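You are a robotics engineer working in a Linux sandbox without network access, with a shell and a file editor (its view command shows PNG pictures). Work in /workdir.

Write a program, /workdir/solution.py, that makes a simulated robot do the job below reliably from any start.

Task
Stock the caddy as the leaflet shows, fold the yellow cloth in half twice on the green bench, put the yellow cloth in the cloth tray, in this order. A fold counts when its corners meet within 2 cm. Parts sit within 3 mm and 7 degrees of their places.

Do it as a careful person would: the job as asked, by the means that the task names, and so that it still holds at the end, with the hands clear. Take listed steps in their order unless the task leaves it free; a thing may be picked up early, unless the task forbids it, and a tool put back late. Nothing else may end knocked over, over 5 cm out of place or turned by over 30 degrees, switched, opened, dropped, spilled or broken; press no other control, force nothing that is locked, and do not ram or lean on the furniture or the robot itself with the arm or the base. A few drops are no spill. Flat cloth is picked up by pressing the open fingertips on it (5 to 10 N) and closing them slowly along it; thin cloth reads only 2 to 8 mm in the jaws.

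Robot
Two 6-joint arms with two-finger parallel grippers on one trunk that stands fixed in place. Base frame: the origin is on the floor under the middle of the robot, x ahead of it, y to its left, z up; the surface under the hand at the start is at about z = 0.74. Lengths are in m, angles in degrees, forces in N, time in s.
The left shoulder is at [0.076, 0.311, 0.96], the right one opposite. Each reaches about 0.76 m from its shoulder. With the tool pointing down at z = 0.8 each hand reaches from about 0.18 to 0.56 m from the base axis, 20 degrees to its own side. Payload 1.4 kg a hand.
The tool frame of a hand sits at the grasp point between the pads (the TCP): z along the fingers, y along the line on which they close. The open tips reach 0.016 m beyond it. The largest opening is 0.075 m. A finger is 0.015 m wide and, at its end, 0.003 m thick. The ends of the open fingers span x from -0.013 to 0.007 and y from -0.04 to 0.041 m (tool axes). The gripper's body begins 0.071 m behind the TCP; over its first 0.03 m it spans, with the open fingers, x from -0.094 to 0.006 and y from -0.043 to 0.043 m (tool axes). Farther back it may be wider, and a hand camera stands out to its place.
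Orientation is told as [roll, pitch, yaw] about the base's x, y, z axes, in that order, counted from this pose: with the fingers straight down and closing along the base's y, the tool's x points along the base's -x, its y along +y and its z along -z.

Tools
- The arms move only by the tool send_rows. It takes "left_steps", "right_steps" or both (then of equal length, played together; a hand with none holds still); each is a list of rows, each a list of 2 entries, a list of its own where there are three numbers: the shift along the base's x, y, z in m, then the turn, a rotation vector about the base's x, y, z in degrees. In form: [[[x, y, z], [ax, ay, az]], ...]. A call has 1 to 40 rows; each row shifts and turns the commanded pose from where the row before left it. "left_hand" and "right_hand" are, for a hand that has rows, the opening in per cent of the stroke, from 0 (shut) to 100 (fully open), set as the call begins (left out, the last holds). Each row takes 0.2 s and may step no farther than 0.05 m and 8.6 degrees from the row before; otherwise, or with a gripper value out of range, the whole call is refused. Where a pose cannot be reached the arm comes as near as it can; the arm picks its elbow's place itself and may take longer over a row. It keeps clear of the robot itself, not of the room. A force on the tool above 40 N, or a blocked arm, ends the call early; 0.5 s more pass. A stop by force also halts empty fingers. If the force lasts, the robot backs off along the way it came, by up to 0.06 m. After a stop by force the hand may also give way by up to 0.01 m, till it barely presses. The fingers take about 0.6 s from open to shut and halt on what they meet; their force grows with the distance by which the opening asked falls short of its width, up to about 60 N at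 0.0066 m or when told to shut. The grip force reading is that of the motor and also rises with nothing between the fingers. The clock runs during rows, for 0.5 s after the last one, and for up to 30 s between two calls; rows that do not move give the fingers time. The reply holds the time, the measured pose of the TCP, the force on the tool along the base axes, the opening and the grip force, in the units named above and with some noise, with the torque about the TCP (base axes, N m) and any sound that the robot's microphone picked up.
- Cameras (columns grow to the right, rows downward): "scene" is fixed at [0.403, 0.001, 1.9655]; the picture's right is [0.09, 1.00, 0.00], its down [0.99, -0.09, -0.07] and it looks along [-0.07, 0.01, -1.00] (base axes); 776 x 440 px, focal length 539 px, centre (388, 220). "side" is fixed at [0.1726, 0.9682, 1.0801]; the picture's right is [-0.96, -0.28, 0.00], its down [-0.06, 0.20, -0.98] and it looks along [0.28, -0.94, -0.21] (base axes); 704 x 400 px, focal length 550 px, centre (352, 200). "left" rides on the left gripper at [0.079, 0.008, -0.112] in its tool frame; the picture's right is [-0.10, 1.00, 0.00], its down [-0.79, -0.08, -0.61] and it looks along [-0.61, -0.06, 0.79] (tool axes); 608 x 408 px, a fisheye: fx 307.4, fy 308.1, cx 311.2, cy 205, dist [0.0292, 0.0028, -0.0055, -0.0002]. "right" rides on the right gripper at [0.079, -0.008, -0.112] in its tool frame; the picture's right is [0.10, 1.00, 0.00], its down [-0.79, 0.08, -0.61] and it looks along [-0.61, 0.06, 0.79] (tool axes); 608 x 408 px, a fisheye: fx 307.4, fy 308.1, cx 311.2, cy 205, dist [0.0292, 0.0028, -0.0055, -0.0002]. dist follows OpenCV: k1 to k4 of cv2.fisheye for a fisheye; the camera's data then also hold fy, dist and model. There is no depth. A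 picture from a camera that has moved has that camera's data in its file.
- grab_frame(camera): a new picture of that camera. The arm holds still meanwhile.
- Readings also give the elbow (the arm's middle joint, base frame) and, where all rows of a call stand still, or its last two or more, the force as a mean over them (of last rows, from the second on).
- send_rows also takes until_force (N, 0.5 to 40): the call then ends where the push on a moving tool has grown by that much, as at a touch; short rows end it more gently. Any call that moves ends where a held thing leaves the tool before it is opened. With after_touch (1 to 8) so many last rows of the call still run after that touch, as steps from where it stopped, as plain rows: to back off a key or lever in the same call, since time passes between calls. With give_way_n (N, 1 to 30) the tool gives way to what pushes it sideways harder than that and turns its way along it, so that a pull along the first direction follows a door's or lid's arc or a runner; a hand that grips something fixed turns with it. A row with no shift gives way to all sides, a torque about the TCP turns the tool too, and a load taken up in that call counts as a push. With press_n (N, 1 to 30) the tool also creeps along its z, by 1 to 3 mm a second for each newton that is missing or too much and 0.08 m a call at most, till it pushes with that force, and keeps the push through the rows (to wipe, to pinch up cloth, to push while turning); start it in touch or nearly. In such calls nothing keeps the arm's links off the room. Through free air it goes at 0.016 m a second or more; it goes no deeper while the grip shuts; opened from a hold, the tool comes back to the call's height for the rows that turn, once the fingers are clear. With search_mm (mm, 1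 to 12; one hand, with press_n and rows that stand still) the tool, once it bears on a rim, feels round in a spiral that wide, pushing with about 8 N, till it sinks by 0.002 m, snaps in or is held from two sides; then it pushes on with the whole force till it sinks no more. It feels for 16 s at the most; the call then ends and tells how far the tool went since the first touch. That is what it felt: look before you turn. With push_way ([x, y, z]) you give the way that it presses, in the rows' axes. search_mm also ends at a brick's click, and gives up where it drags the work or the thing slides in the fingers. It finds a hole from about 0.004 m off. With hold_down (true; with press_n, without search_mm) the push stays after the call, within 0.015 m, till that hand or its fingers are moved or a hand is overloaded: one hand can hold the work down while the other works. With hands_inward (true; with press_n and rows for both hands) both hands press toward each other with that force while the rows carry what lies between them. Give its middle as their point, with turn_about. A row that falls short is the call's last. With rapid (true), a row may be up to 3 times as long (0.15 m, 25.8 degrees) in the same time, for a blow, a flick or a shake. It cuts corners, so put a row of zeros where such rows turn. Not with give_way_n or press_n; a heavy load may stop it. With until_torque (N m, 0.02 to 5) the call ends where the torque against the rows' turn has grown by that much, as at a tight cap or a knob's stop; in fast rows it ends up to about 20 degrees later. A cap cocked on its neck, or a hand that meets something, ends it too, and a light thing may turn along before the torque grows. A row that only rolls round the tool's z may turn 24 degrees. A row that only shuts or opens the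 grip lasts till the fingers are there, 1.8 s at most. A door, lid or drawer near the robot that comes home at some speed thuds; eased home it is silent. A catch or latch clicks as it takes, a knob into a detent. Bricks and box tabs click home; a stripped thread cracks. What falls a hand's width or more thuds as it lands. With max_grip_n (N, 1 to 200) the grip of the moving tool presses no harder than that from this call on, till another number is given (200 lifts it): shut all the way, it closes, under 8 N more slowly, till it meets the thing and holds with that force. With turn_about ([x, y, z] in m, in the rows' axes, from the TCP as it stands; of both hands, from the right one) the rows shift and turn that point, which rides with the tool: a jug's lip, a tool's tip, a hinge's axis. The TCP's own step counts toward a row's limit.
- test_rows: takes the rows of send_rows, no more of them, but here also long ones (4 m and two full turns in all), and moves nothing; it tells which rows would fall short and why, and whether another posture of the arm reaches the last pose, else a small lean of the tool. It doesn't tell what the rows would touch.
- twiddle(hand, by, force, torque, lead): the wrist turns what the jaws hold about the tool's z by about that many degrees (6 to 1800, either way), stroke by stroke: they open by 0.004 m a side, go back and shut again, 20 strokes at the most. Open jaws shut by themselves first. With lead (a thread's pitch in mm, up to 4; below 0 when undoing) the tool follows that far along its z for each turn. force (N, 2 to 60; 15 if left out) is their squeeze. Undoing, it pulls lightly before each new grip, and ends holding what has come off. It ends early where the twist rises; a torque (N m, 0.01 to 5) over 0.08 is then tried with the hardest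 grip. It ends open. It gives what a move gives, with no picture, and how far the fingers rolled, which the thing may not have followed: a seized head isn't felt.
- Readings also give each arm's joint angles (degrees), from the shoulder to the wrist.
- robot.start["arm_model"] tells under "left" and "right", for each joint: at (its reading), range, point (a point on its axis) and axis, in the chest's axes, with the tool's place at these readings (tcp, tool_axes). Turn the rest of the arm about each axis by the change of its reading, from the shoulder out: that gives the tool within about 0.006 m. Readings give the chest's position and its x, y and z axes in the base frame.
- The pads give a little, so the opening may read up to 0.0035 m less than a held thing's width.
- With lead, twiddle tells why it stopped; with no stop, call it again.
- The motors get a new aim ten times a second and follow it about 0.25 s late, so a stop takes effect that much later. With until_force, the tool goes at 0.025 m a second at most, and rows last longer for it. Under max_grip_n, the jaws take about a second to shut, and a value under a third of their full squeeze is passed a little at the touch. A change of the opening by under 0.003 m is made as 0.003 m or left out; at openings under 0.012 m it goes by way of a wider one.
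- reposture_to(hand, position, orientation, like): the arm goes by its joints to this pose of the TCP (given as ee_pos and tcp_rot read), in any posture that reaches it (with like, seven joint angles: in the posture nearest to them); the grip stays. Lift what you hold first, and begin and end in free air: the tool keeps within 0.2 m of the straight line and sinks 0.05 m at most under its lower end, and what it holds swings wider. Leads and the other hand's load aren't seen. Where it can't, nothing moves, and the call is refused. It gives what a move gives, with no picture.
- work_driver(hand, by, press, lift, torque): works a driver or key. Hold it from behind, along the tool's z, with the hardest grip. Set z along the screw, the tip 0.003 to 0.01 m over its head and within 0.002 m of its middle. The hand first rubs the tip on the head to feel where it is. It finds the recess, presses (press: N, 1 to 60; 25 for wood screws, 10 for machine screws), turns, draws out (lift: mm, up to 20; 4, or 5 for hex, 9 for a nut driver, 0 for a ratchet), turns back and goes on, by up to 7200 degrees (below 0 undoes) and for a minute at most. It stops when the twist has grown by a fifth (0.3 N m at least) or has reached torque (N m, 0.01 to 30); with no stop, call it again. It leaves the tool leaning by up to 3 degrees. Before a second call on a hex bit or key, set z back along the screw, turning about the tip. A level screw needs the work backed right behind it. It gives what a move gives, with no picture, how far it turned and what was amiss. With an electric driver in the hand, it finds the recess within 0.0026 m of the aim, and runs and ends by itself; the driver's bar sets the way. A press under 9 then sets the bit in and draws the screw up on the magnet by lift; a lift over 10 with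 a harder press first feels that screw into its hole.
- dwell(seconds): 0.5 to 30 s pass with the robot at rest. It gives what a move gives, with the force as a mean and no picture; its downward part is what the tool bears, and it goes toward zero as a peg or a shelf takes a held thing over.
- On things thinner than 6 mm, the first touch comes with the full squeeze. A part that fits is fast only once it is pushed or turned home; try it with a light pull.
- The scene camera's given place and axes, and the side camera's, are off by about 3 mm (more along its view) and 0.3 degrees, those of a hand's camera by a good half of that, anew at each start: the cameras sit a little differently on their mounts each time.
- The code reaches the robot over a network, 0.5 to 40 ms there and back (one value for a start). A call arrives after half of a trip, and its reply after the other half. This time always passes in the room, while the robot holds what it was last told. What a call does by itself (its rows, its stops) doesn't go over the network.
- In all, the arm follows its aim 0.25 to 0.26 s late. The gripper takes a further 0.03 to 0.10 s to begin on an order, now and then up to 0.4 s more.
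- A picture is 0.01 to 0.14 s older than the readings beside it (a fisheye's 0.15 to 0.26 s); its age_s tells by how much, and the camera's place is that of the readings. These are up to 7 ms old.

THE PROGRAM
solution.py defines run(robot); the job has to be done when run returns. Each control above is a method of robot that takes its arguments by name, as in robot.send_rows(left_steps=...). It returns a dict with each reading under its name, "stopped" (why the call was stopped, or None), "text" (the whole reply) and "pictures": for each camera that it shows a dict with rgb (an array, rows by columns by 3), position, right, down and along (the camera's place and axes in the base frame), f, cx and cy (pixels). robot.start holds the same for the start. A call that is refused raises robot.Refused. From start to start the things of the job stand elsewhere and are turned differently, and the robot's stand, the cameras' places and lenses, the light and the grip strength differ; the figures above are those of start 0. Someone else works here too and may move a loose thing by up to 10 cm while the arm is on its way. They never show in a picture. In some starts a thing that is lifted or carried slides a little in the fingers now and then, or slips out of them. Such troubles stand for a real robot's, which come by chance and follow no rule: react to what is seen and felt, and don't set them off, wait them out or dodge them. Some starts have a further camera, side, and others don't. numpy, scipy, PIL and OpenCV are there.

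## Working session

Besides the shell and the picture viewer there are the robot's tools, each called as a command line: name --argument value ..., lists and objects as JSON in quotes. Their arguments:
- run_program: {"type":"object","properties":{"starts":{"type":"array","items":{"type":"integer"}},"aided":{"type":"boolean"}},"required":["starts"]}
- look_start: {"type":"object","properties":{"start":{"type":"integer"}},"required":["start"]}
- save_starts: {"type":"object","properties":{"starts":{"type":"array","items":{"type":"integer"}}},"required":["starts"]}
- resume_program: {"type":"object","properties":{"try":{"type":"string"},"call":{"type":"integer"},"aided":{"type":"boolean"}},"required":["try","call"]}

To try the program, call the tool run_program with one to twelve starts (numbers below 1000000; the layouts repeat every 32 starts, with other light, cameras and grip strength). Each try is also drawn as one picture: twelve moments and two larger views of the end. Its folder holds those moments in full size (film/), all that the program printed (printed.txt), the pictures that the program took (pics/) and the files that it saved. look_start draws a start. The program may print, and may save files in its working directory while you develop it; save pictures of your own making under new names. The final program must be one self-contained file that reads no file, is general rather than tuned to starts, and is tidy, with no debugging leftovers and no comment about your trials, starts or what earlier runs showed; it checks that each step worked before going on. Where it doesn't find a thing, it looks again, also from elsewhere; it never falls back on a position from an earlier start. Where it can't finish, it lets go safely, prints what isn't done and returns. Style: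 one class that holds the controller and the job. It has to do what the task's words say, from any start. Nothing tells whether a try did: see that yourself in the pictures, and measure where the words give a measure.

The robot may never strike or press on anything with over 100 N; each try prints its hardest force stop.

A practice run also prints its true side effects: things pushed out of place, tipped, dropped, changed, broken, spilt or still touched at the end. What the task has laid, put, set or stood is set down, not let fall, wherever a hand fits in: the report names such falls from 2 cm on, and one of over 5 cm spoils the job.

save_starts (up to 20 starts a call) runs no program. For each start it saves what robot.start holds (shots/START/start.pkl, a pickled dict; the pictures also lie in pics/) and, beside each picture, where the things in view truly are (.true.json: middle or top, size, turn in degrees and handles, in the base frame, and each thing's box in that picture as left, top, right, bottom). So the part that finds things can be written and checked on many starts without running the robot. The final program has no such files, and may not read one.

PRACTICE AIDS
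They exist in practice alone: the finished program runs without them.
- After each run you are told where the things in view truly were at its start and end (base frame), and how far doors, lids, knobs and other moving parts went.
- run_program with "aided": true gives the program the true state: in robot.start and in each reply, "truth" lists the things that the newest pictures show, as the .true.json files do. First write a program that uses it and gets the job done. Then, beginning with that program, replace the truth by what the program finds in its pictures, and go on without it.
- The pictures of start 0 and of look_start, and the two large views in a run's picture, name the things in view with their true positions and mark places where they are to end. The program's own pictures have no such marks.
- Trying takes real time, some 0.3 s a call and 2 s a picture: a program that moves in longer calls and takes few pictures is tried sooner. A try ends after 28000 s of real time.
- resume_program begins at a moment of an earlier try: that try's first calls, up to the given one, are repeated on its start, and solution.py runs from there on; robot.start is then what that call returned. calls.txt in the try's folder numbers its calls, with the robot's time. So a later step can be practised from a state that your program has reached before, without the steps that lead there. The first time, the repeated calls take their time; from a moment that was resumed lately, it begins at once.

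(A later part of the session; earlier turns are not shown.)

```bash
cd /workdir; cat src/e_cloth.py
```

```text
    # ---- seeing the cloth
    # Its corners are numbered anticlockwise, and edge k runs from corner k to the next. Edge 0 is the newest fold;
    # of the flat cloth, the edge on the right. The cloth's frame lies in its middle, with its x along edge 0.

    def corners(self, errors=None):
        return self.cloth + (self.errors if errors is None else errors)[self.slot["cloth"]].reshape(4, 3)

    def place_cloth(self, corners, doubt):
        """Starts afresh on corners that are about here."""
        slot, self.cloth = self.slot["cloth"], corners
        self.errors[slot] = self.doubt[slot] = self.doubt[:, slot] = 0
        self.doubt[slot, slot] = np.diag([doubt ** 2, doubt ** 2, 0] * 4)

    @staticmethod
    def edge_frame(corners, edge, corner):
        """A frame at one of an edge's corners, with its x pointing off the cloth."""
        return pose(corners[corner], rot_z(bearing(corners[(edge + 1) % 4] - corners[edge]) - np.pi / 2))

    def cloth_frame(self, corners):
        """The cloth's frame, whose y is the line of the next fold, and half of its spans."""
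        right, left = corners[:2].mean(0), corners[2:].mean(0)
        across = unit((left - right) * (1, 1, 0) if self.folds != 1 else np.cross(UP, corners[2] - corners[3]))
        half = np.array([norm(corners[2] - corners[3]), (left - right) @ across]) / 2
        return pose(np.r_[(left - half[1] * across)[:2], TABLE], rot_z(bearing(across) - np.pi / 2)), half

    def cloth_outline(self):
        """The points of the cloth's outline that are in clear view in the newest picture, and their normals."""
        mask_out(self.view, [apply(frame, lattice(*np.c_[-kind.half, kind.half], (0, kind.height))) for kind, frame in self.bodies("tray")])
        patch = cloth_patch(self.view)
        return np.zeros((2, 0, 3)) if patch is None else (patch.rim[patch.free], patch.normals[patch.free])

    def sight_cloth(self):
        """Learns from the cloth's outline near its corners in the newest picture. Gives the (corner, edge) pairs seen."""
        def offsets(errors, rays):
            eye = self.eye(camera, errors)
            rays = rays @ eye[:3, :3].T
            points = eye[:3, 3] + rays * (level - eye[2, 3]) / rays[..., 2:]
            return apply(inv(self.edge_frame(self.corners(errors), edge, corner)), points)

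        camera, seen, (points, normals) = self.view.camera, set(), self.cloth_outline()
        rays = apply(inv(self.view.pose), points)
        for span, corner, way in itertools.product(((0.045, 0.09), (0.006, 0.045)), range(4), (1, -1)):
            edge = (corner - (way < 0)) % 4
            frame, thickness = self.edge_frame(self.corners(), edge, corner), self.cloth[corner, 2] - self.ground
            beyond, _, above = apply(inv(frame), self.view.pose[:3, 3])
            level = self.ground + (thickness if beyond < 0 else 0.5 * MM)
            out, along, _ = offsets(self.errors, rays).T
            piece = np.flatnonzero((normals @ frame[:3, 0] > 0.85) & (way * along > span[0]) & (way * along < span[1]) & (abs(out) < 0.07))
            if len(piece) < 6:
                continue
            piece = piece[abs(out[piece] - np.sort(out[piece])[len(piece) // 2]) < 4 * MM]
            ray = rays[piece].mean(0)
            slope = self.sensitivity(lambda errors: pose(offsets(errors, ray)), camera, "cloth")[0]
            noise = 0.3 * thickness * (1 + abs(beyond) / above) + 0.04 * abs(along[piece].mean()) + 0.5 * norm(ray) / self.view.focal[0]
            spread, miss = slope @ self.doubt @ slope + noise ** 2, offsets(self.errors, ray)[0]
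            if len(piece) >= 6 and miss ** 2 < 16 * spread:
                gain = self.doubt @ slope / spread
                self.errors -= gain * miss
                self.doubt -= np.outer(gain, gain) * spread
                seen.add((corner, edge))
        self.say("SIGHT", camera, len(seen), *(self.corners()[:, :2] * 1000))
        return seen

    def off_centre(self, hand):
        """With both fingertips pressing: how the tool must move to stand level and midway between the cloth's ends."""
        self.take_picture(hand)
        tool = self.frame(hand)
        tip, across = apply(tool, TIP), unit(tool[:3, 1] * (1, 1, 0))
        levelling = turn(np.cross(tool[:3, 1], across))
        self.view.pose = pose(np.r_[tip[:2], TABLE + 2 * MM * (1 + self.folds)], levelling) @ pose(-tip) @ self.view.pose
        points, normals = self.cloth_outline()
        aside, inward = (points - tip) @ across, (points - tip) @ np.cross(across, UP)
        ends = []
        for side in (-1, 1):
            end = np.flatnonzero((side * normals @ across > 0.85) & (abs(side * aside - 0.14) < 0.04) & (abs(inward - 0.04) < 0.045))
            ends += [np.median(aside[end[np.argsort(inward[end])[:16]]])] if len(end) > 5 else []
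        self.say("CENTRE", hand, np.array(ends) * 1000, "off %.1f roll %.2f" % (np.sum(ends) * 500, tool[2, 1] / DEG))
        return (np.mean(ends) if len(ends) == 2 else 0) * across, levelling.T

    def survey_cloth(self):
        for _ in range(3):
            self.look_from_above()
            patch = cloth_patch(self.view)
            if patch is not None:
                options = [np.roll(corners_of(patch), k, 0) for k in range(4)]
                corners = min(options, key=lambda option: abs(wrap(bearing(option[1] - option[0]) - self.cloth_yaw)))
                self.place_cloth(corners + np.outer(self.ground - TABLE + MM * np.array(CORNER_HEIGHTS[self.folds]), UP), 0.02)
                self.sight_cloth()
                return self.corners()
        raise RuntimeError("the cloth is nowhere to be seen")

    # ---- planning the cloth's moves

    def bench_cost(self):
        """A function that tells how badly the cloth would lie on a rectangle, given by its frame and half its spans."""
        floor, things = room_map(self.overview, "bench", "yellow"), cKDTree(self.obstacles()[:, :2])

        def cost(frame, half):
            points = apply(frame, lattice(*np.linspace(-half, half, 11).T, [0]))
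            room = min(floor(points).min() + 0.015, things.query(points[:, :2])[0].min())
            return (max(0.02 - room, 0) / 0.008) ** 2

        return cost

    @staticmethod
    def fingertips(place, heading, tilt, roll=0.0):
        """The tool's pose with the tips of its leaning fingers at a place."""
        return pose(place, leaning(heading, tilt) @ rot_z(-roll)) @ pose(-TIP)

    @staticmethod
    def course_strain(hand, tools, obstacles, opening=0.04):
        """The mean strain of poses near the bench. To press there, an arm must be neither stretched nor close to the body."""
        strain = 0
        for tool in tools:
            spare = body_margin(hand, tool) - 0.012, inverse(hand, tool)[2] - JOINT_LOW[2]
            if min(spare) <= 0 or strain == np.inf:
                return np.inf
            strain += strain_of(hand, shifted(tool, 8 * MM * UP), opening, obstacles) + (0.01 / spare[0]) ** 2 + (14 * DEG / spare[1]) ** 2
        return strain / len(tools)

    def fold_grasp(self, hand, tilt, half_width):
        """A tool's pose in the fold's frame: at one end of the fold, leaning in along it, and closing across it."""
        return self.fingertips((0, SIDE[hand] * (half_width - P["inset"][self.folds][hand == "right"]), 0), -SIDE[hand] * np.pi / 2, tilt)

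    @staticmethod
    def laying(end, sweep, roll):
        """A fold's poses from hanging to lying at end, with the cloth trailing along its x.

        The hanging edge is first swept along the bench, which draws all layers taut.
        """
        heights = np.r_[P["hang"], 0.147, 0.135, np.linspace(0.122, P["low"], 7)]
        trails = np.interp(heights, (P["low"], 0.122, 0.147), (0, 0.11, 0.11 + sweep))
        return [end @ pose((trail, 0, height), rot_y(-roll * (1 - 2 * height))) for trail, height in zip(trails, heights)]

    def plan_fold(self, fold, half, cost, obstacles):
        """The easiest way to pinch the cloth along the fold and lay it down near by."""
        ends, best = [], Bag(strain=np.inf)
        for back, aside in itertools.product(np.arange(0, 0.19, 0.02), np.arange(-0.04, 0.05, 0.02)):
            end = fold @ pose((-back, aside, 0))
            lying = end @ pose((SHEET / 4, 0, 0))
            ends.append((cost(lying, np.array([SHEET / 4 + 0.01, half[1]])) + (norm(lying[:2, 3] - WORK_PLACE) / 0.08) ** 2, end))
        pinching = {hand: {tilt * DEG: k / 4 + self.course_strain(hand, [fold @ self.fold_grasp(hand, tilt * DEG, half[1])], obstacles)
                           for k, tilt in enumerate(P["tilts"][self.folds][hand == "right"])} for hand in HANDS}
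        least = sum(min(strains.values()) for strains in pinching.values())
        for strain, end in sorted(ends, key=lambda option: option[0])[:16]:
            if strain + least >= best.strain:
                break
            tilts, laying = {}, self.laying(end, P["sweep"][self.folds], P["roll"][self.folds] * DEG)
            for hand in HANDS:
                strains = {tilt: first + self.course_strain(hand, [frame @ self.fold_grasp(hand, tilt, half[1]) for frame in laying[::9]], obstacles, 0.02)
                           for tilt, first in pinching[hand].items() if first < np.inf}
                tilts[hand] = min(strains, key=strains.get)
                strain += strains[tilts[hand]]
            if strain < best.strain:
                best = Bag(strain=strain, tilts=tilts, end=end, laying=laying)
        best.strain += cost(fold, half)
        return best

    def plan_slide(self, start, half, cost, obstacles):
        """The best way to slide the cloth, under two pressing hands, to where it is easy to fold."""
        def between(end, share):
            return pose(start[:3, 3] + share * (end - start)[:3, 3], blend(start, end, share)[:3, :3])

        ends, best = [], Bag(strain=np.inf)
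        for x, y, yaw in itertools.product(np.arange(-0.06, 0.07, 0.02), np.arange(-0.1, 0.11, 0.02), (-20, -10, 0, 10, 20)):
            end = pose((*(WORK_PLACE + (x, y)), TABLE), rot_z(yaw * DEG))
            effort = norm(difference(start, end) / (0.2, 0.2, 1, 1, 1, 1.5)) ** 2 + 0.2 * cost(between(end, 0.6), half)
            ends.append((effort + cost(end, half) + (np.hypot(x, y) / 0.08) ** 2 + (yaw / 20) ** 2, effort, end))
        spots = np.array(PRESS_SPOTS[1] if self.folds else ((P["spot"], 0.11, 0), (P["spot"], -0.11, 0)))
        spots = spots * (-1 if self.folds and start[1, 0] > 0.3 else 1, 1, 1)
        for _, strain, end in sorted(ends, key=lambda option: option[0])[:20]:
            strain += self.plan_fold(end, half, cost, obstacles).strain
            if strain >= best.strain:
                continue
            shares, options = np.linspace(0, 1, 9), {hand: [] for hand in HANDS}
            for hand, spot in zip(HANDS, spots):
                places = [apply(between(end, share), spot * (1 + P["spread"][self.folds] * share)) for share in shares]
                headings = np.array([bearing(place - SHOULDER[hand]) for place in places])
                rolls = difference(start, end)[5] * shares - headings
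                for tilt, offset in itertools.product((10, 20, 30, 38), (0, -35, 35)):
                    tools = [self.fingertips(place, heading, tilt * DEG, roll - rolls[[0, -1]].mean() + offset * DEG)
                             for place, heading, roll in zip(places, headings, rolls)]
                    options[hand].append((self.course_strain(hand, tools[::4], obstacles, 0), tools))
                options[hand] = sorted(options[hand], key=lambda option: option[0])[:4]
            for (first, left), (second, right) in itertools.product(*options.values()):
                total = strain + 0.3 * (first + second)
                if total < best.strain:
                    total += (0.03 / max(min(map(hands_apart, left[::2], right[::2])) - 0.015, 1e-4)) ** 2
                if total < best.strain:
                    best = Bag(strain=total, tools={"left": left, "right": right}, end=end)
        return best

    # ---- handling the cloth

    def rise(self, hands, height=0.06):
        self.move({hand: shifted(self.frame(hand), height * UP) for hand in hands}, pace=0.02)

    def carry(self, tools, **options):
        """Moves the hands together through lists of poses."""
        self.follow({hand: [inverse(hand, tool) for tool in tools[hand]] for hand in tools}, **options)

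    def close_in(self, goals):
        """Brings the hands down near to their goals, a function of the cloth's place, which they refine by looking."""
        def above(height):
            return {hand: shifted(tool, height * UP) for hand, tool in goals().items()}

        self.travel(above(0.1))
        for height in (0.05, 0.015):
            for hand in goals():
                self.look(hand)
                self.sight_cloth()
            self.move(above(height), pace=0.02)
        for hand in goals():
            self.look(hand)
            self.sight_cloth()

    def press(self, goals, push):
        """Lowers the fingertips onto the cloth, and only then bears down on it."""
        self.carry({hand: [shifted(tool, 4 * MM * UP), tool, tool] for hand, tool in goals.items()}, pace=0.008, push=push, settle=2)

    def slide_cloth(self, slide):
        push = dict.fromkeys(HANDS, -P["slide"] * UP)
        self.grip(dict.fromkeys(HANDS, 0))
        self.travel({hand: shifted(tools[0], 0.04 * UP) for hand, tools in slide.tools.items()})
        self.press({hand: tools[0] for hand, tools in slide.tools.items()}, push)
        self.carry({hand: tools[1:] for hand, tools in slide.tools.items()}, pace=0.012, push=push, pushing=True)
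        self.rise(HANDS)
        self.cloth_yaw = bearing(slide.end[:, 0])

    def pinch(self, goals, width):
        stage, hands = self.folds, list(goals())
        self.grip(dict.fromkeys(hands, P["w"][stage]))
        self.close_in(goals)
        tools, push = goals(), dict.fromkeys(hands, -P["f"][stage] * UP)
        self.press(tools, push)
        frame, half = self.cloth_frame(self.corners())
        tools = {hand: shifted(tools[hand], SIDE[hand] * max(width - half[1], 0) * frame[:3, 1]) for hand in hands}
        push = {hand: push[hand] + SIDE[hand] * P["pull"][stage] * frame[:3, 1] for hand in hands}
        self.move(tools, push=push, pace=0.006)
        for hand in hands:
            self.off_centre(hand)
        self.cl("touch")
        heights = lambda: ["%.1f" % (apply(self.frame(hand), TIP)[2] * 1000 - 740) for hand in hands]
        low = heights()
        self.grip(dict.fromkeys(hands, P["tent"][stage]), force=P["g"][stage], rows=12)
        soft = {hand: self.arms[hand].gap for hand in hands}
        self.cl("tent", "left")
        if P["lift"][stage]:
            self.move({hand: shifted(self.frame(hand), (TABLE + P["lift"][stage] - apply(self.frame(hand), TIP)[2]) * UP) for hand in hands}, settle=2)
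            self.say("RELIEF", low, heights(), *["%.1f %s" % (self.arms[hand].gap * 1000, self.arms[hand].force) for hand in hands])
            self.grip(dict.fromkeys(hands, 0), force=P["g"][stage], rows=5)
        self.grip(dict.fromkeys(hands, 0), force=P["firm"][stage])
        self.say("PINCH", *["%s soft %.1f firm %.1f %s" % (hand, soft[hand] * 1000, self.arms[hand].gap * 1000, self.arms[hand].force) for hand in soft])
        for hand in hands:
            self.off_centre(hand)
        self.cl("pinched")

    def make_room(self):
        """Slides the cloth to where both hands can fold it, and gives the plan for that."""
        for attempt in range(4):
            (frame, half), cost, obstacles = self.cloth_frame(self.survey_cloth()), self.bench_cost(), self.obstacles()
            self.cl("survey")
            plan = self.plan_fold(frame, half, cost, obstacles)
            self.say("HERE %.1f" % plan.strain, frame[:2, 3] * 1000, round(bearing(frame[:, 0]) / DEG), half * 2000)
            if plan.strain < (6 if self.folds else 14) + 2 * attempt or attempt == 3:
                break
            slide = self.plan_slide(frame, half, cost, obstacles)
            if slide.strain >= plan.strain - 2:
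                break
            self.say("SLIDE %.1f" % slide.strain, slide.end[:2, 3] * 1000, round(bearing(slide.end[:, 0]) / DEG))
            self.slide_cloth(slide)
        if plan.strain == np.inf:
            raise RuntimeError("there is no room to fold the cloth")
        self.say("PLAN %.1f" % plan.strain, plan.end[:2, 3] * 1000, [round(t / DEG) for t in plan.tilts.values()])
        return plan

    def fold(self):
        """Pinches the cloth at both ends of its midline, lifts it till both halves hang, and lays it down sideways."""
        def goals():
            frame, half = self.cloth_frame(self.corners())
            return {hand: frame @ self.fold_grasp(hand, tilt, half[1]) for hand, tilt in plan.tilts.items()}

        def take(frames, stretch, **options):
            self.carry({hand: [frame @ self.fold_grasp(hand, tilt, width + stretch) for frame in frames] for hand, tilt in plan.tilts.items()}, **options)

        plan, stretch = self.make_room(), P["stretch"][self.folds]
        self.pinch(goals, 0 if self.folds else SHEET / 2)
        fold, half = self.cloth_frame(self.corners())
        width, path = half[1] if self.folds else SHEET / 2, plan.laying
        top = shifted(fold, P["hang"] * UP)
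        take([shifted(fold, 0.015 * UP)], stretch, pace=0.008)
        take([blend(fold, top, share) for share in np.linspace(0.25, 1, 6)], stretch, pace=0.025)
        take([blend(top, path[0], share) for share in np.linspace(0.125, 1, 8)], stretch, pace=0.025, settle=3)
        self.cl("lifted", *HANDS)
        take(path, stretch, pace=0.015)
        take(path[-1:], 0, pace=0.01)
        self.cl("laid", *HANDS)
        self.grip(dict.fromkeys(HANDS, P["rel"]), rows=3)
        self.move({hand: self.frame(hand) @ pose(-0.04 * UP) for hand in HANDS}, pace=0.015)
        self.rise(HANDS, 0.05)
        self.folds, self.cloth_yaw = self.folds + 1, bearing(plan.end[:, 0]) - np.pi / 2

    def close_along(self, hand, tools, openings):
        """Closes the pressing fingers step by step while the hand moves along."""
        self.press({hand: tools[0]}, {hand: -P["rub"] * UP})
        push = {hand: P["rub"] * (0.5 * unit((tools[-1] - tools[0])[:3, 3]) - UP)}
        self.cl("touch", hand)
        for tool, opening in zip(tools[1:], openings[1:]):
            self.arms[hand].opening = opening
            self.carry({hand: [tool]}, push=push, pushing=True, max_grip_n=P["g"][2], **{hand + "_hand": 100 * opening / STROKE})

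    def evening(self, corner, tilt):
        """The tool's poses and openings that push in both edges of a corner, whose frame has its x along the diagonal."""
        shares = np.linspace(0, 1, 5)
        ways = 0.007 + 0.7 * P["even"]
        return ([corner @ self.fingertips((P["vee"] / 2 + 1.41 * P["even"] - (1 - share) * ways, 0, 0), np.pi, tilt) for share in shares],
                P["vee"] + 2 * (1 - shares) * (0.01 + 1.41 * P["even"] - ways))

    def plan_evening(self, corner, obstacles):
        return min((self.course_strain("right", self.evening(corner, tilt * DEG)[0][::4], obstacles, 0.055) + tilt / 40, tilt * DEG) for tilt in (5, 14, 22, 30, 38))

    def even_corners(self):
        """Evens out the four loose corners: a finger on either side of them slides in against their edges."""
        def corner():
            corners = self.corners()
            diagonal = unit(corners[0] - corners[3]) + unit(corners[2] - corners[3])
            return pose(np.r_[corners[3, :2], self.ground], rot_z(bearing(diagonal)))

        strain, tilt = self.plan_evening(corner(), self.obstacles())
        self.say("EVEN %.1f" % strain, round(tilt / DEG), corner()[:2, 3] * 1000, round(bearing(-corner()[:, 0]) / DEG))
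        if strain == np.inf:
            return
        self.grip({"right": self.evening(corner(), tilt)[1][0]})
        self.close_in(lambda: {"right": self.evening(corner(), tilt)[0][0]})
        tools, openings = self.evening(corner(), tilt)
        self.close_along("right", tools, openings)
        self.cl("step", "right")
        self.grip({"right": openings[2]})
        self.move({"right": shifted(tools[2], 6 * MM * UP)}, pace=0.01)
        self.rise(["right"])

    @staticmethod
    def scooping(opening, depth):
        """The place of the fingertips in a fold's frame, with one of them this far in on top of the cloth."""
        return pose((depth, 0, P["over"]), rot_y(-P["scoop"] * DEG)) @ pose((-opening / 2, 0, 0))

    def plan_stowing(self, hold):
        """The easiest way for the right hand to lift the cloth by a fold at hold, and to lay it in the tray."""
        def slant(frame):
            return wrap(bearing(frame[:, 0]) + heading - bearing(frame[:3, 3] - SHOULDER["right"]))

        def eased(frame):
            outward = np.cross(unit((frame[:3, 3] - SHOULDER["right"]) * (1, 1, 0)), UP)
            return pose(frame[:3, 3], turn(outward * np.interp(frame[2, 3] - TABLE, (0.1, 0.24), (0, P["ease"] * DEG))) @ frame[:3, :3])

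        obstacles, best = self.obstacles(), Bag(strain=np.inf)
        ends = []
        for quarter, askew in itertools.product(range(4), (0, -8, 8)):
            end = self.frame("tray") @ pose(4 * MM * UP, rot_z(quarter * np.pi / 2 + askew * DEG)) @ pose((P["deep"] - 0.085, -0.008, 0))
            strain = self.plan_evening(end @ pose((0.148 - P["deep"], 0.074, 0), rot_z(-135 * DEG)), obstacles)[0]
            ends.append((min(strain / 2, 6) + (askew / 6) ** 2, shifted(end, 2 * MM * UP), (quarter, askew, round(float(strain), 1))))
        for heading, tilt in itertools.product((np.pi / 2, -np.pi / 2), (0, 12, 24, 36)):
            grasp = pose(-9 * MM * np.cos(tilt * DEG) * heading_vector(heading)) @ self.fingertips((0, 0, 0), heading, tilt * DEG)
            first = self.course_strain("right", [hold @ self.scooping(0.04, P["deep"]) @ grasp], obstacles)
            for (last, end, info), roll, sweep in itertools.product(ends, P["roll3"], (P["sweep"][2], 0.035)):
                strain = first + last + (tilt / 35) ** 2 + (P["roll3"][0] - roll) / 6 + (P["sweep"][2] - sweep) / 0.02
                if strain >= best.strain:
                    continue
                laying = self.laying(end, sweep, roll * DEG)
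                laying[0] = shifted(laying[0], 0.025 * UP)
                top = hold @ pose((0.05, 0, (laying[0] - hold)[2, 3]))
                swing = slant(laying[0]) - slant(top) + wrap(bearing(laying[0][:3, 3] - SHOULDER["right"]) - bearing(top[:3, 3] - SHOULDER["right"]))
                across = [pose(top[:3, 3] + share * (laying[0] - top)[:3, 3], rot_z(share * swing) @ top[:3, :3]) for share in np.linspace(0, 1, 16)]
                strain += (swing / 2.5) ** 2
                laying, across = ([eased(frame) for frame in frames] for frames in (laying, across))
                for frames, opening in ((laying[::-3], 0.02), (across[::5], 0)):
                    if strain < best.strain:
                        strain += self.course_strain("right", [frame @ grasp for frame in frames], obstacles, opening)
                if strain < best.strain:
                    best = Bag(strain=strain, grasp=grasp, across=across, laying=laying, end=end,
                               info=(*info, round(heading), tilt, roll, round(sweep * 1000), round(swing / DEG), round(float(first), 1)))
        if best.strain == np.inf:
            raise RuntimeError("there is no way to the tray")
        self.say("PLAN3 %.1f" % best.strain, best.info)
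        return best

    def stow_cloth(self):
        """Lifts the folded cloth by its last fold, and lays it in the tray."""
        def hold():
            frame, half = self.cloth_frame(self.corners())
            return pose(self.corners()[:2].mean(0) * (1, 1, 0) + TABLE * UP, frame[:3, :3] @ rot_z(np.pi / 2))

        def take(frames, **options):
            self.carry({"right": [frame @ plan.grasp for frame in frames]}, **options)

        plan = self.plan_stowing(hold())
        for depth in P["deep"] + np.array([0, 0.007, 0.014]):
            openings = np.linspace(depth + 0.016, 0.012, 5)
            self.grip({"right": openings[0]})
            self.close_in(lambda: {"right": hold() @ self.scooping(openings[0], depth) @ plan.grasp})
            self.close_along("right", [hold() @ self.scooping(opening, depth) @ plan.grasp for opening in openings], openings)
            soft = self.arms["right"].gap
            self.grip({"right": 0}, force=P["g"][2], rows=4)
            self.grip({"right": 0})
            self.say("PINCH %.1f %.1f" % (soft * 1000, self.arms["right"].gap * 1000))
            self.cl("pinched", "right")
            if self.arms["right"].gap > 2 * MM:
                break
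            self.grip({"right": 0.03})
            self.rise(["right"], 0.04)
        start = shifted(self.frame("right") @ inv(plan.grasp), 0.015 * UP)
        take([start], pace=0.008)
        take([blend(start, plan.across[0], share) for share in np.linspace(0.125, 1, 8)], pace=0.025)
        self.cl("lifted", "right")
        take(plan.across, pace=0.025, settle=3)
        take(plan.laying, pace=0.015)
        self.cl("laid", "right")
        self.grip({"right": P["rel"]}, rows=3)
        self.move({"right": self.frame("right") @ pose(-0.04 * UP)}, pace=0.015)
        self.rise(["right"], 0.05)
        self.ground, self.cloth_yaw = TABLE + 4 * MM, bearing(plan.end[:, 0]) - np.pi / 2
```

```bash
cd /workdir; cat src/d_caddy.py; cat dev/dbg.py; cat dev/x4.py; cat dev/t1.py; cat dev/mk.py dev/var.py dev/t3.sh
```

```text
    # ---- finding the things

    def look_from_above(self):
        """Parks the arms and brings all that the scene camera shows up to date."""
        self.park(*HANDS)
        seen = self.look("scene")
        for name in KINDS:
            if name in self.things and name not in seen and self.things[name].parent is None:
                self.find(name, within=0.14) or self.find(name)
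            elif name not in self.things:
                self.find(name)
            if name == "tray" and self.leaflet is None:
                self.leaflet = find_leaflet(self.view, self.bodies())
                mask_out(self.view, [] if self.leaflet is None else [self.leaflet])
        self.overview = self.view

    def search_for(self, name):
        """Finds a thing that is not where it was: from above, then with a hand from several sides."""
        hand = "right" if name == "tray" else "left"
        last = self.frame(name)[:3, 3] if name in self.things else None
        if name in ITEMS:
            self.things.pop(name, None)
        if not self.children(hand):
            self.look_from_above()
            if name in self.view.seen or name in ITEMS and self.find(name, lying=True):
                return
        places = [] if last is None else [(last, 0.0), (last, 0.35), (last, -0.35)]
        places += [(SHOULDER[hand] + reach * heading_vector(angle * DEG), 0.0)
                   for reach in (0.3, 0.5) for angle in (30, 0, -20 if hand == "right" else -30)]
        for place, side in places:
            if name in self.peer(hand, place, side) or self.find(name) or name in ITEMS and self.find(name, lying=True):
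                return
        raise RuntimeError(f"the {name} is nowhere to be seen")

    def confirm(self, hand, name):
        """Looks with a hand. True if the thing is where it was thought, False if it had to be found anew."""
        lying = not self.upright(name)
        if name in self.look(hand):
            quality = self.view.seen[name].quality
            return name not in ITEMS or quality > 0.7 or not self.find(name, 0.015, lying, better_than=quality + 0.1)
        if not self.find(name, 0.14, lying):
            self.search_for(name)
        return False

    def upright(self, name):
        return self.frame(name)[2, 2] > 0.9

    # ---- choosing how to hold an item

    def socket(self, name):
        return self.frame("caddy") @ pose(np.r_[ITEMS[name].socket, FLOOR] * MM)

    @staticmethod
    def width(name, grasp):
        """An item's width between the fingers, which grasp it at this pose in its own frame."""
        kind = ITEMS[name]
        return 2 * (kind.half.max() if kind.round else abs(grasp[:2, 1]) @ kind.half)

    def best_placing(self, name, seat, grasp, obstacles):
        """The least strain with which a grasp sets an item on a seat, and the item's turn about its axis for that."""
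        spins = [pose(rotation=rot_z(angle * DEG)) for angle in range(0, 360, 10 if ITEMS[name].round else 180)]
        strains = [strain_of("left", seat @ spin @ grasp, self.width(name, grasp) + 8 * MM, obstacles) for spin in spins]
        return min(strains), spins[np.argmin(strains)]

    @staticmethod
    def grasps(name, upright):
        """Groups of grasps in an item's frame, which hold it alike but for its symmetry, each with its strain."""
        kind = ITEMS[name]
        for hold, (tilt, back) in itertools.product(kind.holds, UPRIGHT_GRASPS if upright else LYING_GRASPS):
            for headings in [np.arange(0, 360, 10)] if kind.round else [(0, 180), (90, 270)]:
                group = [pose((hold * UP - back * np.sign(tilt) * heading_vector(heading * DEG)) * MM,
                              leaning(heading * DEG, tilt * DEG)) for heading in headings]
                if hand_distance(apply(inv(group[0]), kind.points), STROKE).min() > 2 * MM:
                    yield group, (((tilt - 12) / 35) ** 2 if upright else (back / 8) ** 2) + abs(hold - kind.holds[0]) / 8

    def plan(self, name, start, seat):
        """The least strain with which an item goes from start to seat in one grasp, and that grasp."""
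        obstacles = self.obstacles(name)
        best = Bag(strain=np.inf, grasp=None, seat=seat)
        for group, strain in self.grasps(name, min(start[2, 2], seat[2, 2]) > 0.9):
            if strain < best.strain:
                strain += self.best_placing(name, seat, group[0], obstacles)[0]
            if strain < best.strain:
                opening = self.width(name, group[0]) + 16 * MM
                strains = [strain + strain_of("left", start @ grasp, opening, obstacles) for grasp in group]
                if min(strains) < best.strain:
                    best.strain, best.grasp = min(strains), group[np.argmin(strains)]
        return best

    def free_spots(self, name):
        """A few places on the bench, apart from each other, where the left hand has room to set an item down."""
        places = lattice(np.arange(0.2, 0.7, 0.02), np.arange(-0.2, 0.7, 0.02))
        room = np.minimum(room_map(self.overview, "bench")(places) + 0.025, 0.1)
        room = np.minimum(room, cKDTree(self.obstacles(name)[:, :2]).query(places)[0])
        reach = norm(places - SHOULDER["left"][:2], axis=1)
        merit = np.where((room > 0.055) & (places[:, 0] > 0.25) & (reach < 0.5), room - 0.3 * abs(reach - 0.36), -1)
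        spots = []
        while len(spots) < 3 and merit.max() > -1:
            spots.append(np.r_[places[merit.argmax()], 0])
            merit[norm(places - spots[-1][:2], axis=1) < 0.1] = -1
        return spots

    def stopovers(self, name, lying=False):
        """Poses on the bench, each with the strain that it takes to get the item from there into its socket."""
        options = []
        for spot in self.free_spots(name):
            standing = [shifted(frame, spot) for frame in resting(ITEMS[name], False)[::4]]
            standing = [(seat, self.plan(name, seat, self.socket(name)).strain) for seat in standing]
            if lying:
                seat, strain = min(standing, key=lambda option: option[1])
                laid = [shifted(frame, spot) for frame in resting(ITEMS[name], True)[::3]]
                standing = [(frame, strain + self.plan(name, frame, seat).strain) for frame in laid]
            options += [option for option in standing if option[1] < np.inf]
        return options

    def route(self, name):
        """The next move of an item: into its socket if that is easy, else to a stopover on the bench."""
        start = self.frame(name)
        direct = self.plan(name, start, self.socket(name))
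        moves = [(direct.strain, Bag(grasp=direct.grasp, seat=None))] if self.upright(name) else []
        for lying in (False,) if self.upright(name) else (False, True):
            if min((strain for strain, _ in moves), default=np.inf) > (8 if self.upright(name) else 30):
                for seat, onward in self.stopovers(name, lying):
                    move = self.plan(name, start, seat)
                    moves.append((move.strain + onward + 4, move))
        strain, move = min(moves, key=lambda option: option[0], default=(np.inf, None))
        if strain == np.inf:
            raise RuntimeError(f"there is no way to take hold of the {name}")
        return move

    # ---- stocking the caddy

    def held(self, name):
        """The left tool's pose in the frame of an item."""
        return inv(self.frame(name)) @ self.frame("left")

    def pick(self, name, grasp):
        """Takes an item off the bench. False if it has moved meanwhile, so that the grasp must be chosen anew."""
        def goal(height):
            return shifted(self.frame(name) @ grasp, height * UP)

        width, planned = self.width(name, grasp), goal(0)
        self.grip({"left": width + 16 * MM})
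        self.travel({"left": goal(0.075)})
        for height in (0.04, 0.0):
            if not self.confirm("left", name) or norm(goal(0)[:3, 3] - planned[:3, 3]) > 0.012:
                return False
            self.move({"left": goal(height)}, pace=0.015)
        for _ in range(3):
            if name not in self.look("left"):
                raise RuntimeError(f"the {name} is not between the fingers")
            if norm(goal(0)[:3, 3] - self.frame("left")[:3, 3]) < 3.5 * MM:
                break
            self.move({"left": goal(0)})
        self.grip({"left": 0}, force=ITEMS[name].squeeze, rows=5)
        if not 0.7 * width - 2 * MM < self.arms["left"].gap < width + 5 * MM:
            raise RuntimeError(f"the fingers did not close on the {name}")
        self.attach(name, "left")
        closing = self.held(name)[:3, 1]
        self.things[name].local[1, 3] -= apply(inv(self.held(name)), self.held(name)[2, 3] * UP)[1]
        self.loosen(name, np.diag(np.square([0.5 * MM] * 3 + [1.5 * DEG] * 2 + [2 * DEG * (not ITEMS[name].round)]))
                    + np.outer(*[np.r_[closing * 2 * MM, 0, 0, 0]] * 2))
        self.look("left")
        self.move({"left": shifted(self.frame("left"), 0.03 * UP)}, pace=0.015)
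        self.check_hold(name)
        return True

    def check_hold(self, name):
        """Looks with the left hand, makes sure that it still holds the item, and gives the names of the things seen."""
        for _ in range(2):
            seen = self.look("left")
            if name in seen and self.arms["left"].gap > ITEMS[name].half.min():
                return seen
        raise RuntimeError(f"the {name} has slipped")

    def let_go(self, name, parent, seat):
        """Opens the fingers from an item that rests on a seat, and draws them up."""
        self.grip({"left": self.width(name, self.held(name)) + 8 * MM}, rows=3)
        self.enter(name, parent, seat, resting_doubt(seat, (0.7 if parent else 3) * MM, 1 * DEG))
        self.move({"left": shifted(self.frame("left"), 0.06 * UP)}, pace=0.015)
        if name not in self.look("left") and name not in self.look("left"):
            raise RuntimeError(f"the {name} did not stay where it was put")

    def set_down(self, name, seat=None):
        """Sets the held item on the bench, by default where it is easiest to carry on from."""
        options = [(seat, 0)] if seat is not None else self.stopovers(name) or self.stopovers(name, lying=True)
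        placings = [(*self.best_placing(name, seat, self.held(name), self.obstacles()), seat, onward)
                    for seat, onward in options]
        strain, spin, seat, _ = min(placings, key=lambda placing: placing[0] + placing[3], default=[np.inf] * 4)
        if strain == np.inf:
            raise RuntimeError(f"there is no room to set the {name} down")
        self.travel({"left": shifted(seat @ spin, 0.03 * UP) @ self.held(name)})
        for height in (0.008, -0.002):
            self.check_hold(name)
            self.move({"left": shifted(seat @ spin, height * UP) @ self.held(name)}, pace=0.008)
        self.check_hold(name)
        self.let_go(name, None, shifted(seat @ spin, (self.frame(name) - seat)[:3, 3] * (1, 1, 0)))

    def insert(self, name):
        """Puts the held item into its socket, or on the bench if the socket cannot be reached with this hold."""
        def lower(height, pace):
            self.move({"left": shifted(self.socket(name) @ spin, height * UP) @ self.held(name)}, pace=pace)
            if "caddy" not in self.check_hold(name) and "caddy" not in self.check_hold(name):
                raise RuntimeError("the caddy has been moved")
            return apply(inv(self.socket(name)), self.frame(name)[:3, 3])

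        depth = (RIM - FLOOR) * MM
        strain, spin = self.best_placing(name, self.socket(name), self.held(name), self.obstacles())
        if strain == np.inf:
            return self.set_down(name)
        self.travel({"left": shifted(self.socket(name) @ spin, (depth + 0.03) * UP) @ self.held(name)})
        if not self.confirm("left", "caddy"):
            return
        for _ in range(8):
            if norm(lower(depth + 0.005, 0.012)[:2]) < 4 * MM and lower(depth - 0.009, 0.006)[2] < depth - 0.005:
                break
            lower(depth + 0.015, 0.012)
        else:
            raise RuntimeError(f"the {name} does not enter its socket")
        if not any(lower(-push, 0.008)[2] < 2.5 * MM for push in (0.002, 0.005, 0.008)):
            raise RuntimeError(f"the {name} does not reach the bottom of its socket")
        self.let_go(name, "caddy", self.socket(name) @ spin)

    def stocked(self, name):
        return name in self.things and self.things[name].parent == "caddy"

    def regain(self, name):
        """After a setback: lifts the hand clear, and finds out whether it still holds the item or where that is."""
        holding = self.children("left") and self.arms["left"].gap > ITEMS[name].half.min()
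        if not holding:
            self.grip({"left": min(self.arms["left"].gap + 12 * MM, STROKE)})
        self.move({"left": shifted(self.frame("left"), 0.035 * UP)}, pace=0.015)
        if holding:
            return
        self.enter(name, "caddy", self.socket(name), resting_doubt(self.socket(name), 0.7 * MM, 1 * DEG))
        self.peer("left", self.socket(name)[:3, 3])
        if not convincing(self.view.seen.get(name), 0.5):
            self.search_for(name)

    def stock(self, name):
        """Brings an item into its socket from wherever it is."""
        upset = False
        for _ in range(8):
            try:
                if upset:
                    upset = False
                    self.regain(name)
                if name not in self.things:
                    self.search_for(name)
                if self.stocked(name):
                    return True
                if self.children("left"):
                    self.insert(name)
                    continue
                move = self.route(name)
                if self.pick(name, move.grasp) and move.seat is not None:
                    self.set_down(name, move.seat)
            except RuntimeError as trouble:
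                print(f"{name}: {trouble}")
                upset = True
        return self.stocked(name) and not upset

    def stock_caddy(self):
        """Stocks the caddy in the leaflet's steps. Within a step the far sockets come first, which leaves most room."""
        self.look_from_above()
        for name in KINDS:
            if name not in self.things:
                self.search_for(name)
        for side in (0.3, -0.3):
            self.peer("left", self.frame("caddy")[:3, 3], side)
        for step in LEAFLET_STEPS:
            for name in sorted(step, key=lambda name: -norm(self.socket(name)[:2, 3] - SHOULDER["left"][:2])):
                if not self.stock(name):
                    raise RuntimeError(f"the {name} is not in the caddy")


import pickle,time,traceback
np.set_printoptions(precision=1,suppress=True,linewidth=220)
TN={'caddy':'caddy','tray':'cloth tray','tissue pack':'blue tissue pack','dropper bottle':'dropper bottle','air blower':'red air blower','finger cot jar':'finger cot jar','swab tube':'swab tube','inspection torch':'purple inspection torch'}
LOG=[]
_print=print
def note(*a): LOG.append(' '.join(map(str,a)))
def print(*a,**k): note('PRINT',*a);_print(*[str(x)[:150] for x in a])
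class Tap:
    def __init__(s,robot): s.r=robot;s.start=robot.start;s.Refused=robot.Refused;s.log=[('start',{},robot.start)];s.truth={};s.time=0;s.n=0
    def __getattr__(s,k):
        def f(**kw):
            r=getattr(s.r,k)(**kw);s.log.append((k,kw,r));s.time=r.get('time',s.time);s.n+=1
            for t in r.get('truth') or []:
                if t['name']!='cloth tray' or 'top' in t: s.truth[t['name']]=t
            if k!='test_rows':
                ex=[l for l in r['text'].split('\n') if k!='grab_frame' and (not l.startswith(('left_','right_','chest','time','left joints','right joints')))]
                if ex or r['stopped']: note('    TEXT',k,r['stopped'],ex)
            return r
        return f
class Dbg(Job):
    def say(s,*a): note('[%d %.0f]'%(s.robot.n,s.robot.time),*a)
    def measure(s,camera,name,extra=None):
        f=Job.measure(s,camera,name,extra)
        if f is not None: s.notes.append('%s%s %.2f/%.2f/%.1f'%(name[:3],'' if name in s.view.seen else '!',f.edges,f.quality,f.surprise))
        return f
    notes=[]
    def look(s,camera):
        s.notes=[];t=time.time();r=Job.look(s,camera);s.say('look',camera,'%.1fs'%(time.time()-t),'; '.join(s.notes))
        s.robot.log.append(('state',dict(camera=camera,eye=s.eye(camera),frames={n:s.frame(n) for n in [*HANDS,*s.things]},seen=r,leaflet=s.leaflet,gap={h:s.arms[h].gap for h in HANDS},parents={n:t.parent for n,t in s.things.items()}),None));return r
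    def find(s,name,*a,**k):
        s.notes=[];r=Job.find(s,name,*a,**k);s.say('find',name,a,k,r,s.frame(name)[:3,3]*1000 if r else '',s.notes);return r
    def follow(s,paths,**kw):
        Job.follow(s,paths,**kw)
        if VERBOSE: s.say('  move',*['%s %s err %s'%(h,s.frame(h)[:3,3]*1000,(s.frame(h)[:3,3]-forward(h,p[-1])[:3,3])*1000) for h,p in paths.items()])
    def terr(s,n):
        t=s.robot.truth.get(TN[n])
        if t is None: return None
        return (apply(s.frame(n),KINDS[n].height/2*UP)-t.get('centre',t.get('top')))*1000
VERBOSE=False
def run(robot):
    tap=Tap(robot);j=Dbg(tap)
    try: experiment(j)
    except Exception as e: note(traceback.format_exc());_print('EXC',repr(e)[:200])
    finally: pickle.dump(tap.log,open('log.pkl','wb'));open('log.txt','w').write('\n'.join(LOG)+'\n')
def cl(j,tag,*cams):
    if cams:
        for c in (*(cams if tag in('pinched','lifted','step') else cams[:1]),*(['scene'] if tag in('over',) else [])): j.robot.grab_frame(camera=c)
    t=j.robot.truth.get('yellow cloth');c=np.array(t['own_corners'])*1000
    ex=[]
    if tag in('touch','pinched','step'):
        for h in cams:
            tip=apply(j.frame(h),TIP)*1000;y=j.frame(h)[:3,1]
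            ex+=[h[0],tip.round().astype(int).tolist(),'roll %.1f'%(y[2]/DEG),'d',((c-tip)@y).round().astype(int).tolist()]
    j.say('CLOTH',tag,c.round().astype(int).tolist(),*ex,'top',t.get('top_z'))
    r=lambda v:v.round().astype(int).tolist()
    ctr=np.array(t['centre'])*1000
    if tag=='survey' and j.folds==1:
        R=rot_z(bearing(ctr-c.mean(0)));note('F1',r((c[0]-c[3])@R),r((c[1]-c[2])@R))
    if tag in('FOLD2','TRAY','EVEN','END'): RES.append('%s %d'%(tag,max(norm(a-b) for a in c for b in c)))
    if j.folds==2 or tag=='FOLD2':
        R=rot_z(bearing(ctr-c.mean(0))+np.pi/4)
        note('  S',tag,[r((x-c.mean(0))@R) for x in c],round(max(norm(a-b) for a in c for b in c)),'top',t.get('top_z'))
    return c
Dbg.cl=cl
VAR={};RES=[]
def experiment(j):
    for h in HANDS: j.take_aim(h)
    j.look_from_above()
    c=cl(j,'start');V=VAR[min(VAR,key=lambda k:norm(j.scene_pose[:3,3]-k))];P.update(V);note('VAR',V)
    for side in (.3,-.4): j.peer('left',j.frame('caddy')[:3,3],side)
    j.survey_cloth()
    for side in (.25,-.25): j.peer('right',j.corners().mean(0),side);j.sight_cloth()
    j.fold();j.fold();j.survey_cloth();cl(j,'FOLD2');j.even_corners();j.survey_cloth();cl(j,'EVEN')
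    j.stow_cloth();j.survey_cloth();cl(j,'TRAY');j.even_corners();j.look_from_above();cl(j,'END')
    print(*RES)
from main import *;import geo,time,sys,main,re
np.set_printoptions(precision=0,suppress=True,linewidth=200)
class R: pass
PTS=np.concatenate([lattice(*np.linspace(*b,4).T)*MM for b in HAND_BOXES]+[SHUT_HAND])
def gap(a,b): return min(hand_distance(apply(inv(x)@y,PTS),.02).min() for x,y in((a,b),(b,a))),norm(apply(a,-WRIST_TO_TCP)-apply(b,-WRIST_TO_TCP))
def rect(f,a,b): return apply(f,[(-a,-b,0),(a,-b,0),(a,b,0),(-a,b,0)])
class J(Job):
    def say(s,*a):
        if a[0][:4]!='HERE' or not s.folds and 'HERE' not in s.out: s.out+=' '+' '.join(map(str,a))
    def cl(s,*a): pass
    def pinch(s,*a): raise StopIteration
    def grip(s,*a): raise StopIteration
    def survey_cloth(s,*a): s.place_cloth(s.C,0);return s.C
    def slide_cloth(s,sl):
        s.C=apply(sl.end@inv(s.cloth_frame(s.C)[0]),s.C);s.say('gap',np.min([gap(a,b) for a,b in zip(*sl.tools.values())],0)*1000)
def one(i):
    r=R();r.start=geo.load(i);j=J(r);T=geo.truth(i);j.out=str(i);j.overview=None
    for n,t in(('caddy','caddy'),('tray','cloth tray')):
        o=T[t];m=o.get('centre',o.get('top'));j.enter(n,None,pose((m[0],m[1],TABLE),rot_z(o['yaw']*DEG)),np.eye(6)*1e-6)
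    for n in ITEMS: j.enter(n,'caddy',j.socket(n),np.eye(6)*1e-6)
    v=view_of(r.start['pictures']['scene'],j.tone['scene']);j.leaflet=find_leaflet(v,j.bodies())
    b=T['green bench'];b=np.array(b.get('top',b.get('centre'))[:2])
    j.out+=' e%d'%(1000*b[0]-395)
    main.room_map=lambda *a:(lambda p:(np.array([.395,.605])-abs(p[...,:2]-b)).min(-1))
    j.C=np.array(T['yellow cloth']['own_corners'])[[1,2,3,0]];j.C[:,2]=TABLE
    try:
        for k in(0,1):
            p=j.make_room();j.folds+=1;p.way=1
            j.C=rect(p.end@pose((p.way*.07,0,0),rot_z(-p.way*np.pi/2)),(.148,.072)[k],.072)
        try: j.survey_cloth();j.even_corners()
        except StopIteration as e: pass
        try: j.stow_cloth()
        except StopIteration as e: pass
    except RuntimeError as e: j.say(str(e))
    return j.out
if len(sys.argv)>2: P.update(eval(sys.argv[2]))
for i in eval(sys.argv[1]):
    t=time.time();print(re.sub(r'(\.\d)\d+|np.float64|\.(?=[ \]])',r'\1',one(i)).replace('  ',' ').replace('SLIDE','S').replace('PLAN','P'),'%.0fs'%(time.time()-t))
A=dict();B=dict(lift=(.008,.010),even=.024,deep=.020);C=dict(tent=(0,0),vee=.018,deep=.032);D=dict(w=(.04,.04),tent=(.012,.016),lift=(.004,.006),even=.02)
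V={3:A,35:B,67:C,99:D,7:B,39:A,29:C,61:D,10:A,42:B,19:C,51:D}
print(V)
import sys,geo,numpy as np
V=eval(sys.argv[1]);out={}
for i,v in V.items(): out[tuple(float(x) for x in geo.load(i)['pictures']['scene']['position'])]=v
open('v_.py','w').write('VAR='+repr(out)+'\n')
python - <<'F' > /tmp/cmds
V=eval(__import__('subprocess').check_output(['python','mk.py']))
for k,v in V.items(): print('python t1.py "[%d]" "%s"'%(k%32,v))
F
tr '\n' '\0' < /tmp/cmds | xargs -0 -P2 -n1 bash -c | sed 's/\[15, 15\]//;s/\[35, 35\]//;s/, /,/g;s/gap \[[^]]*\]//g;s/  */ /g'
```

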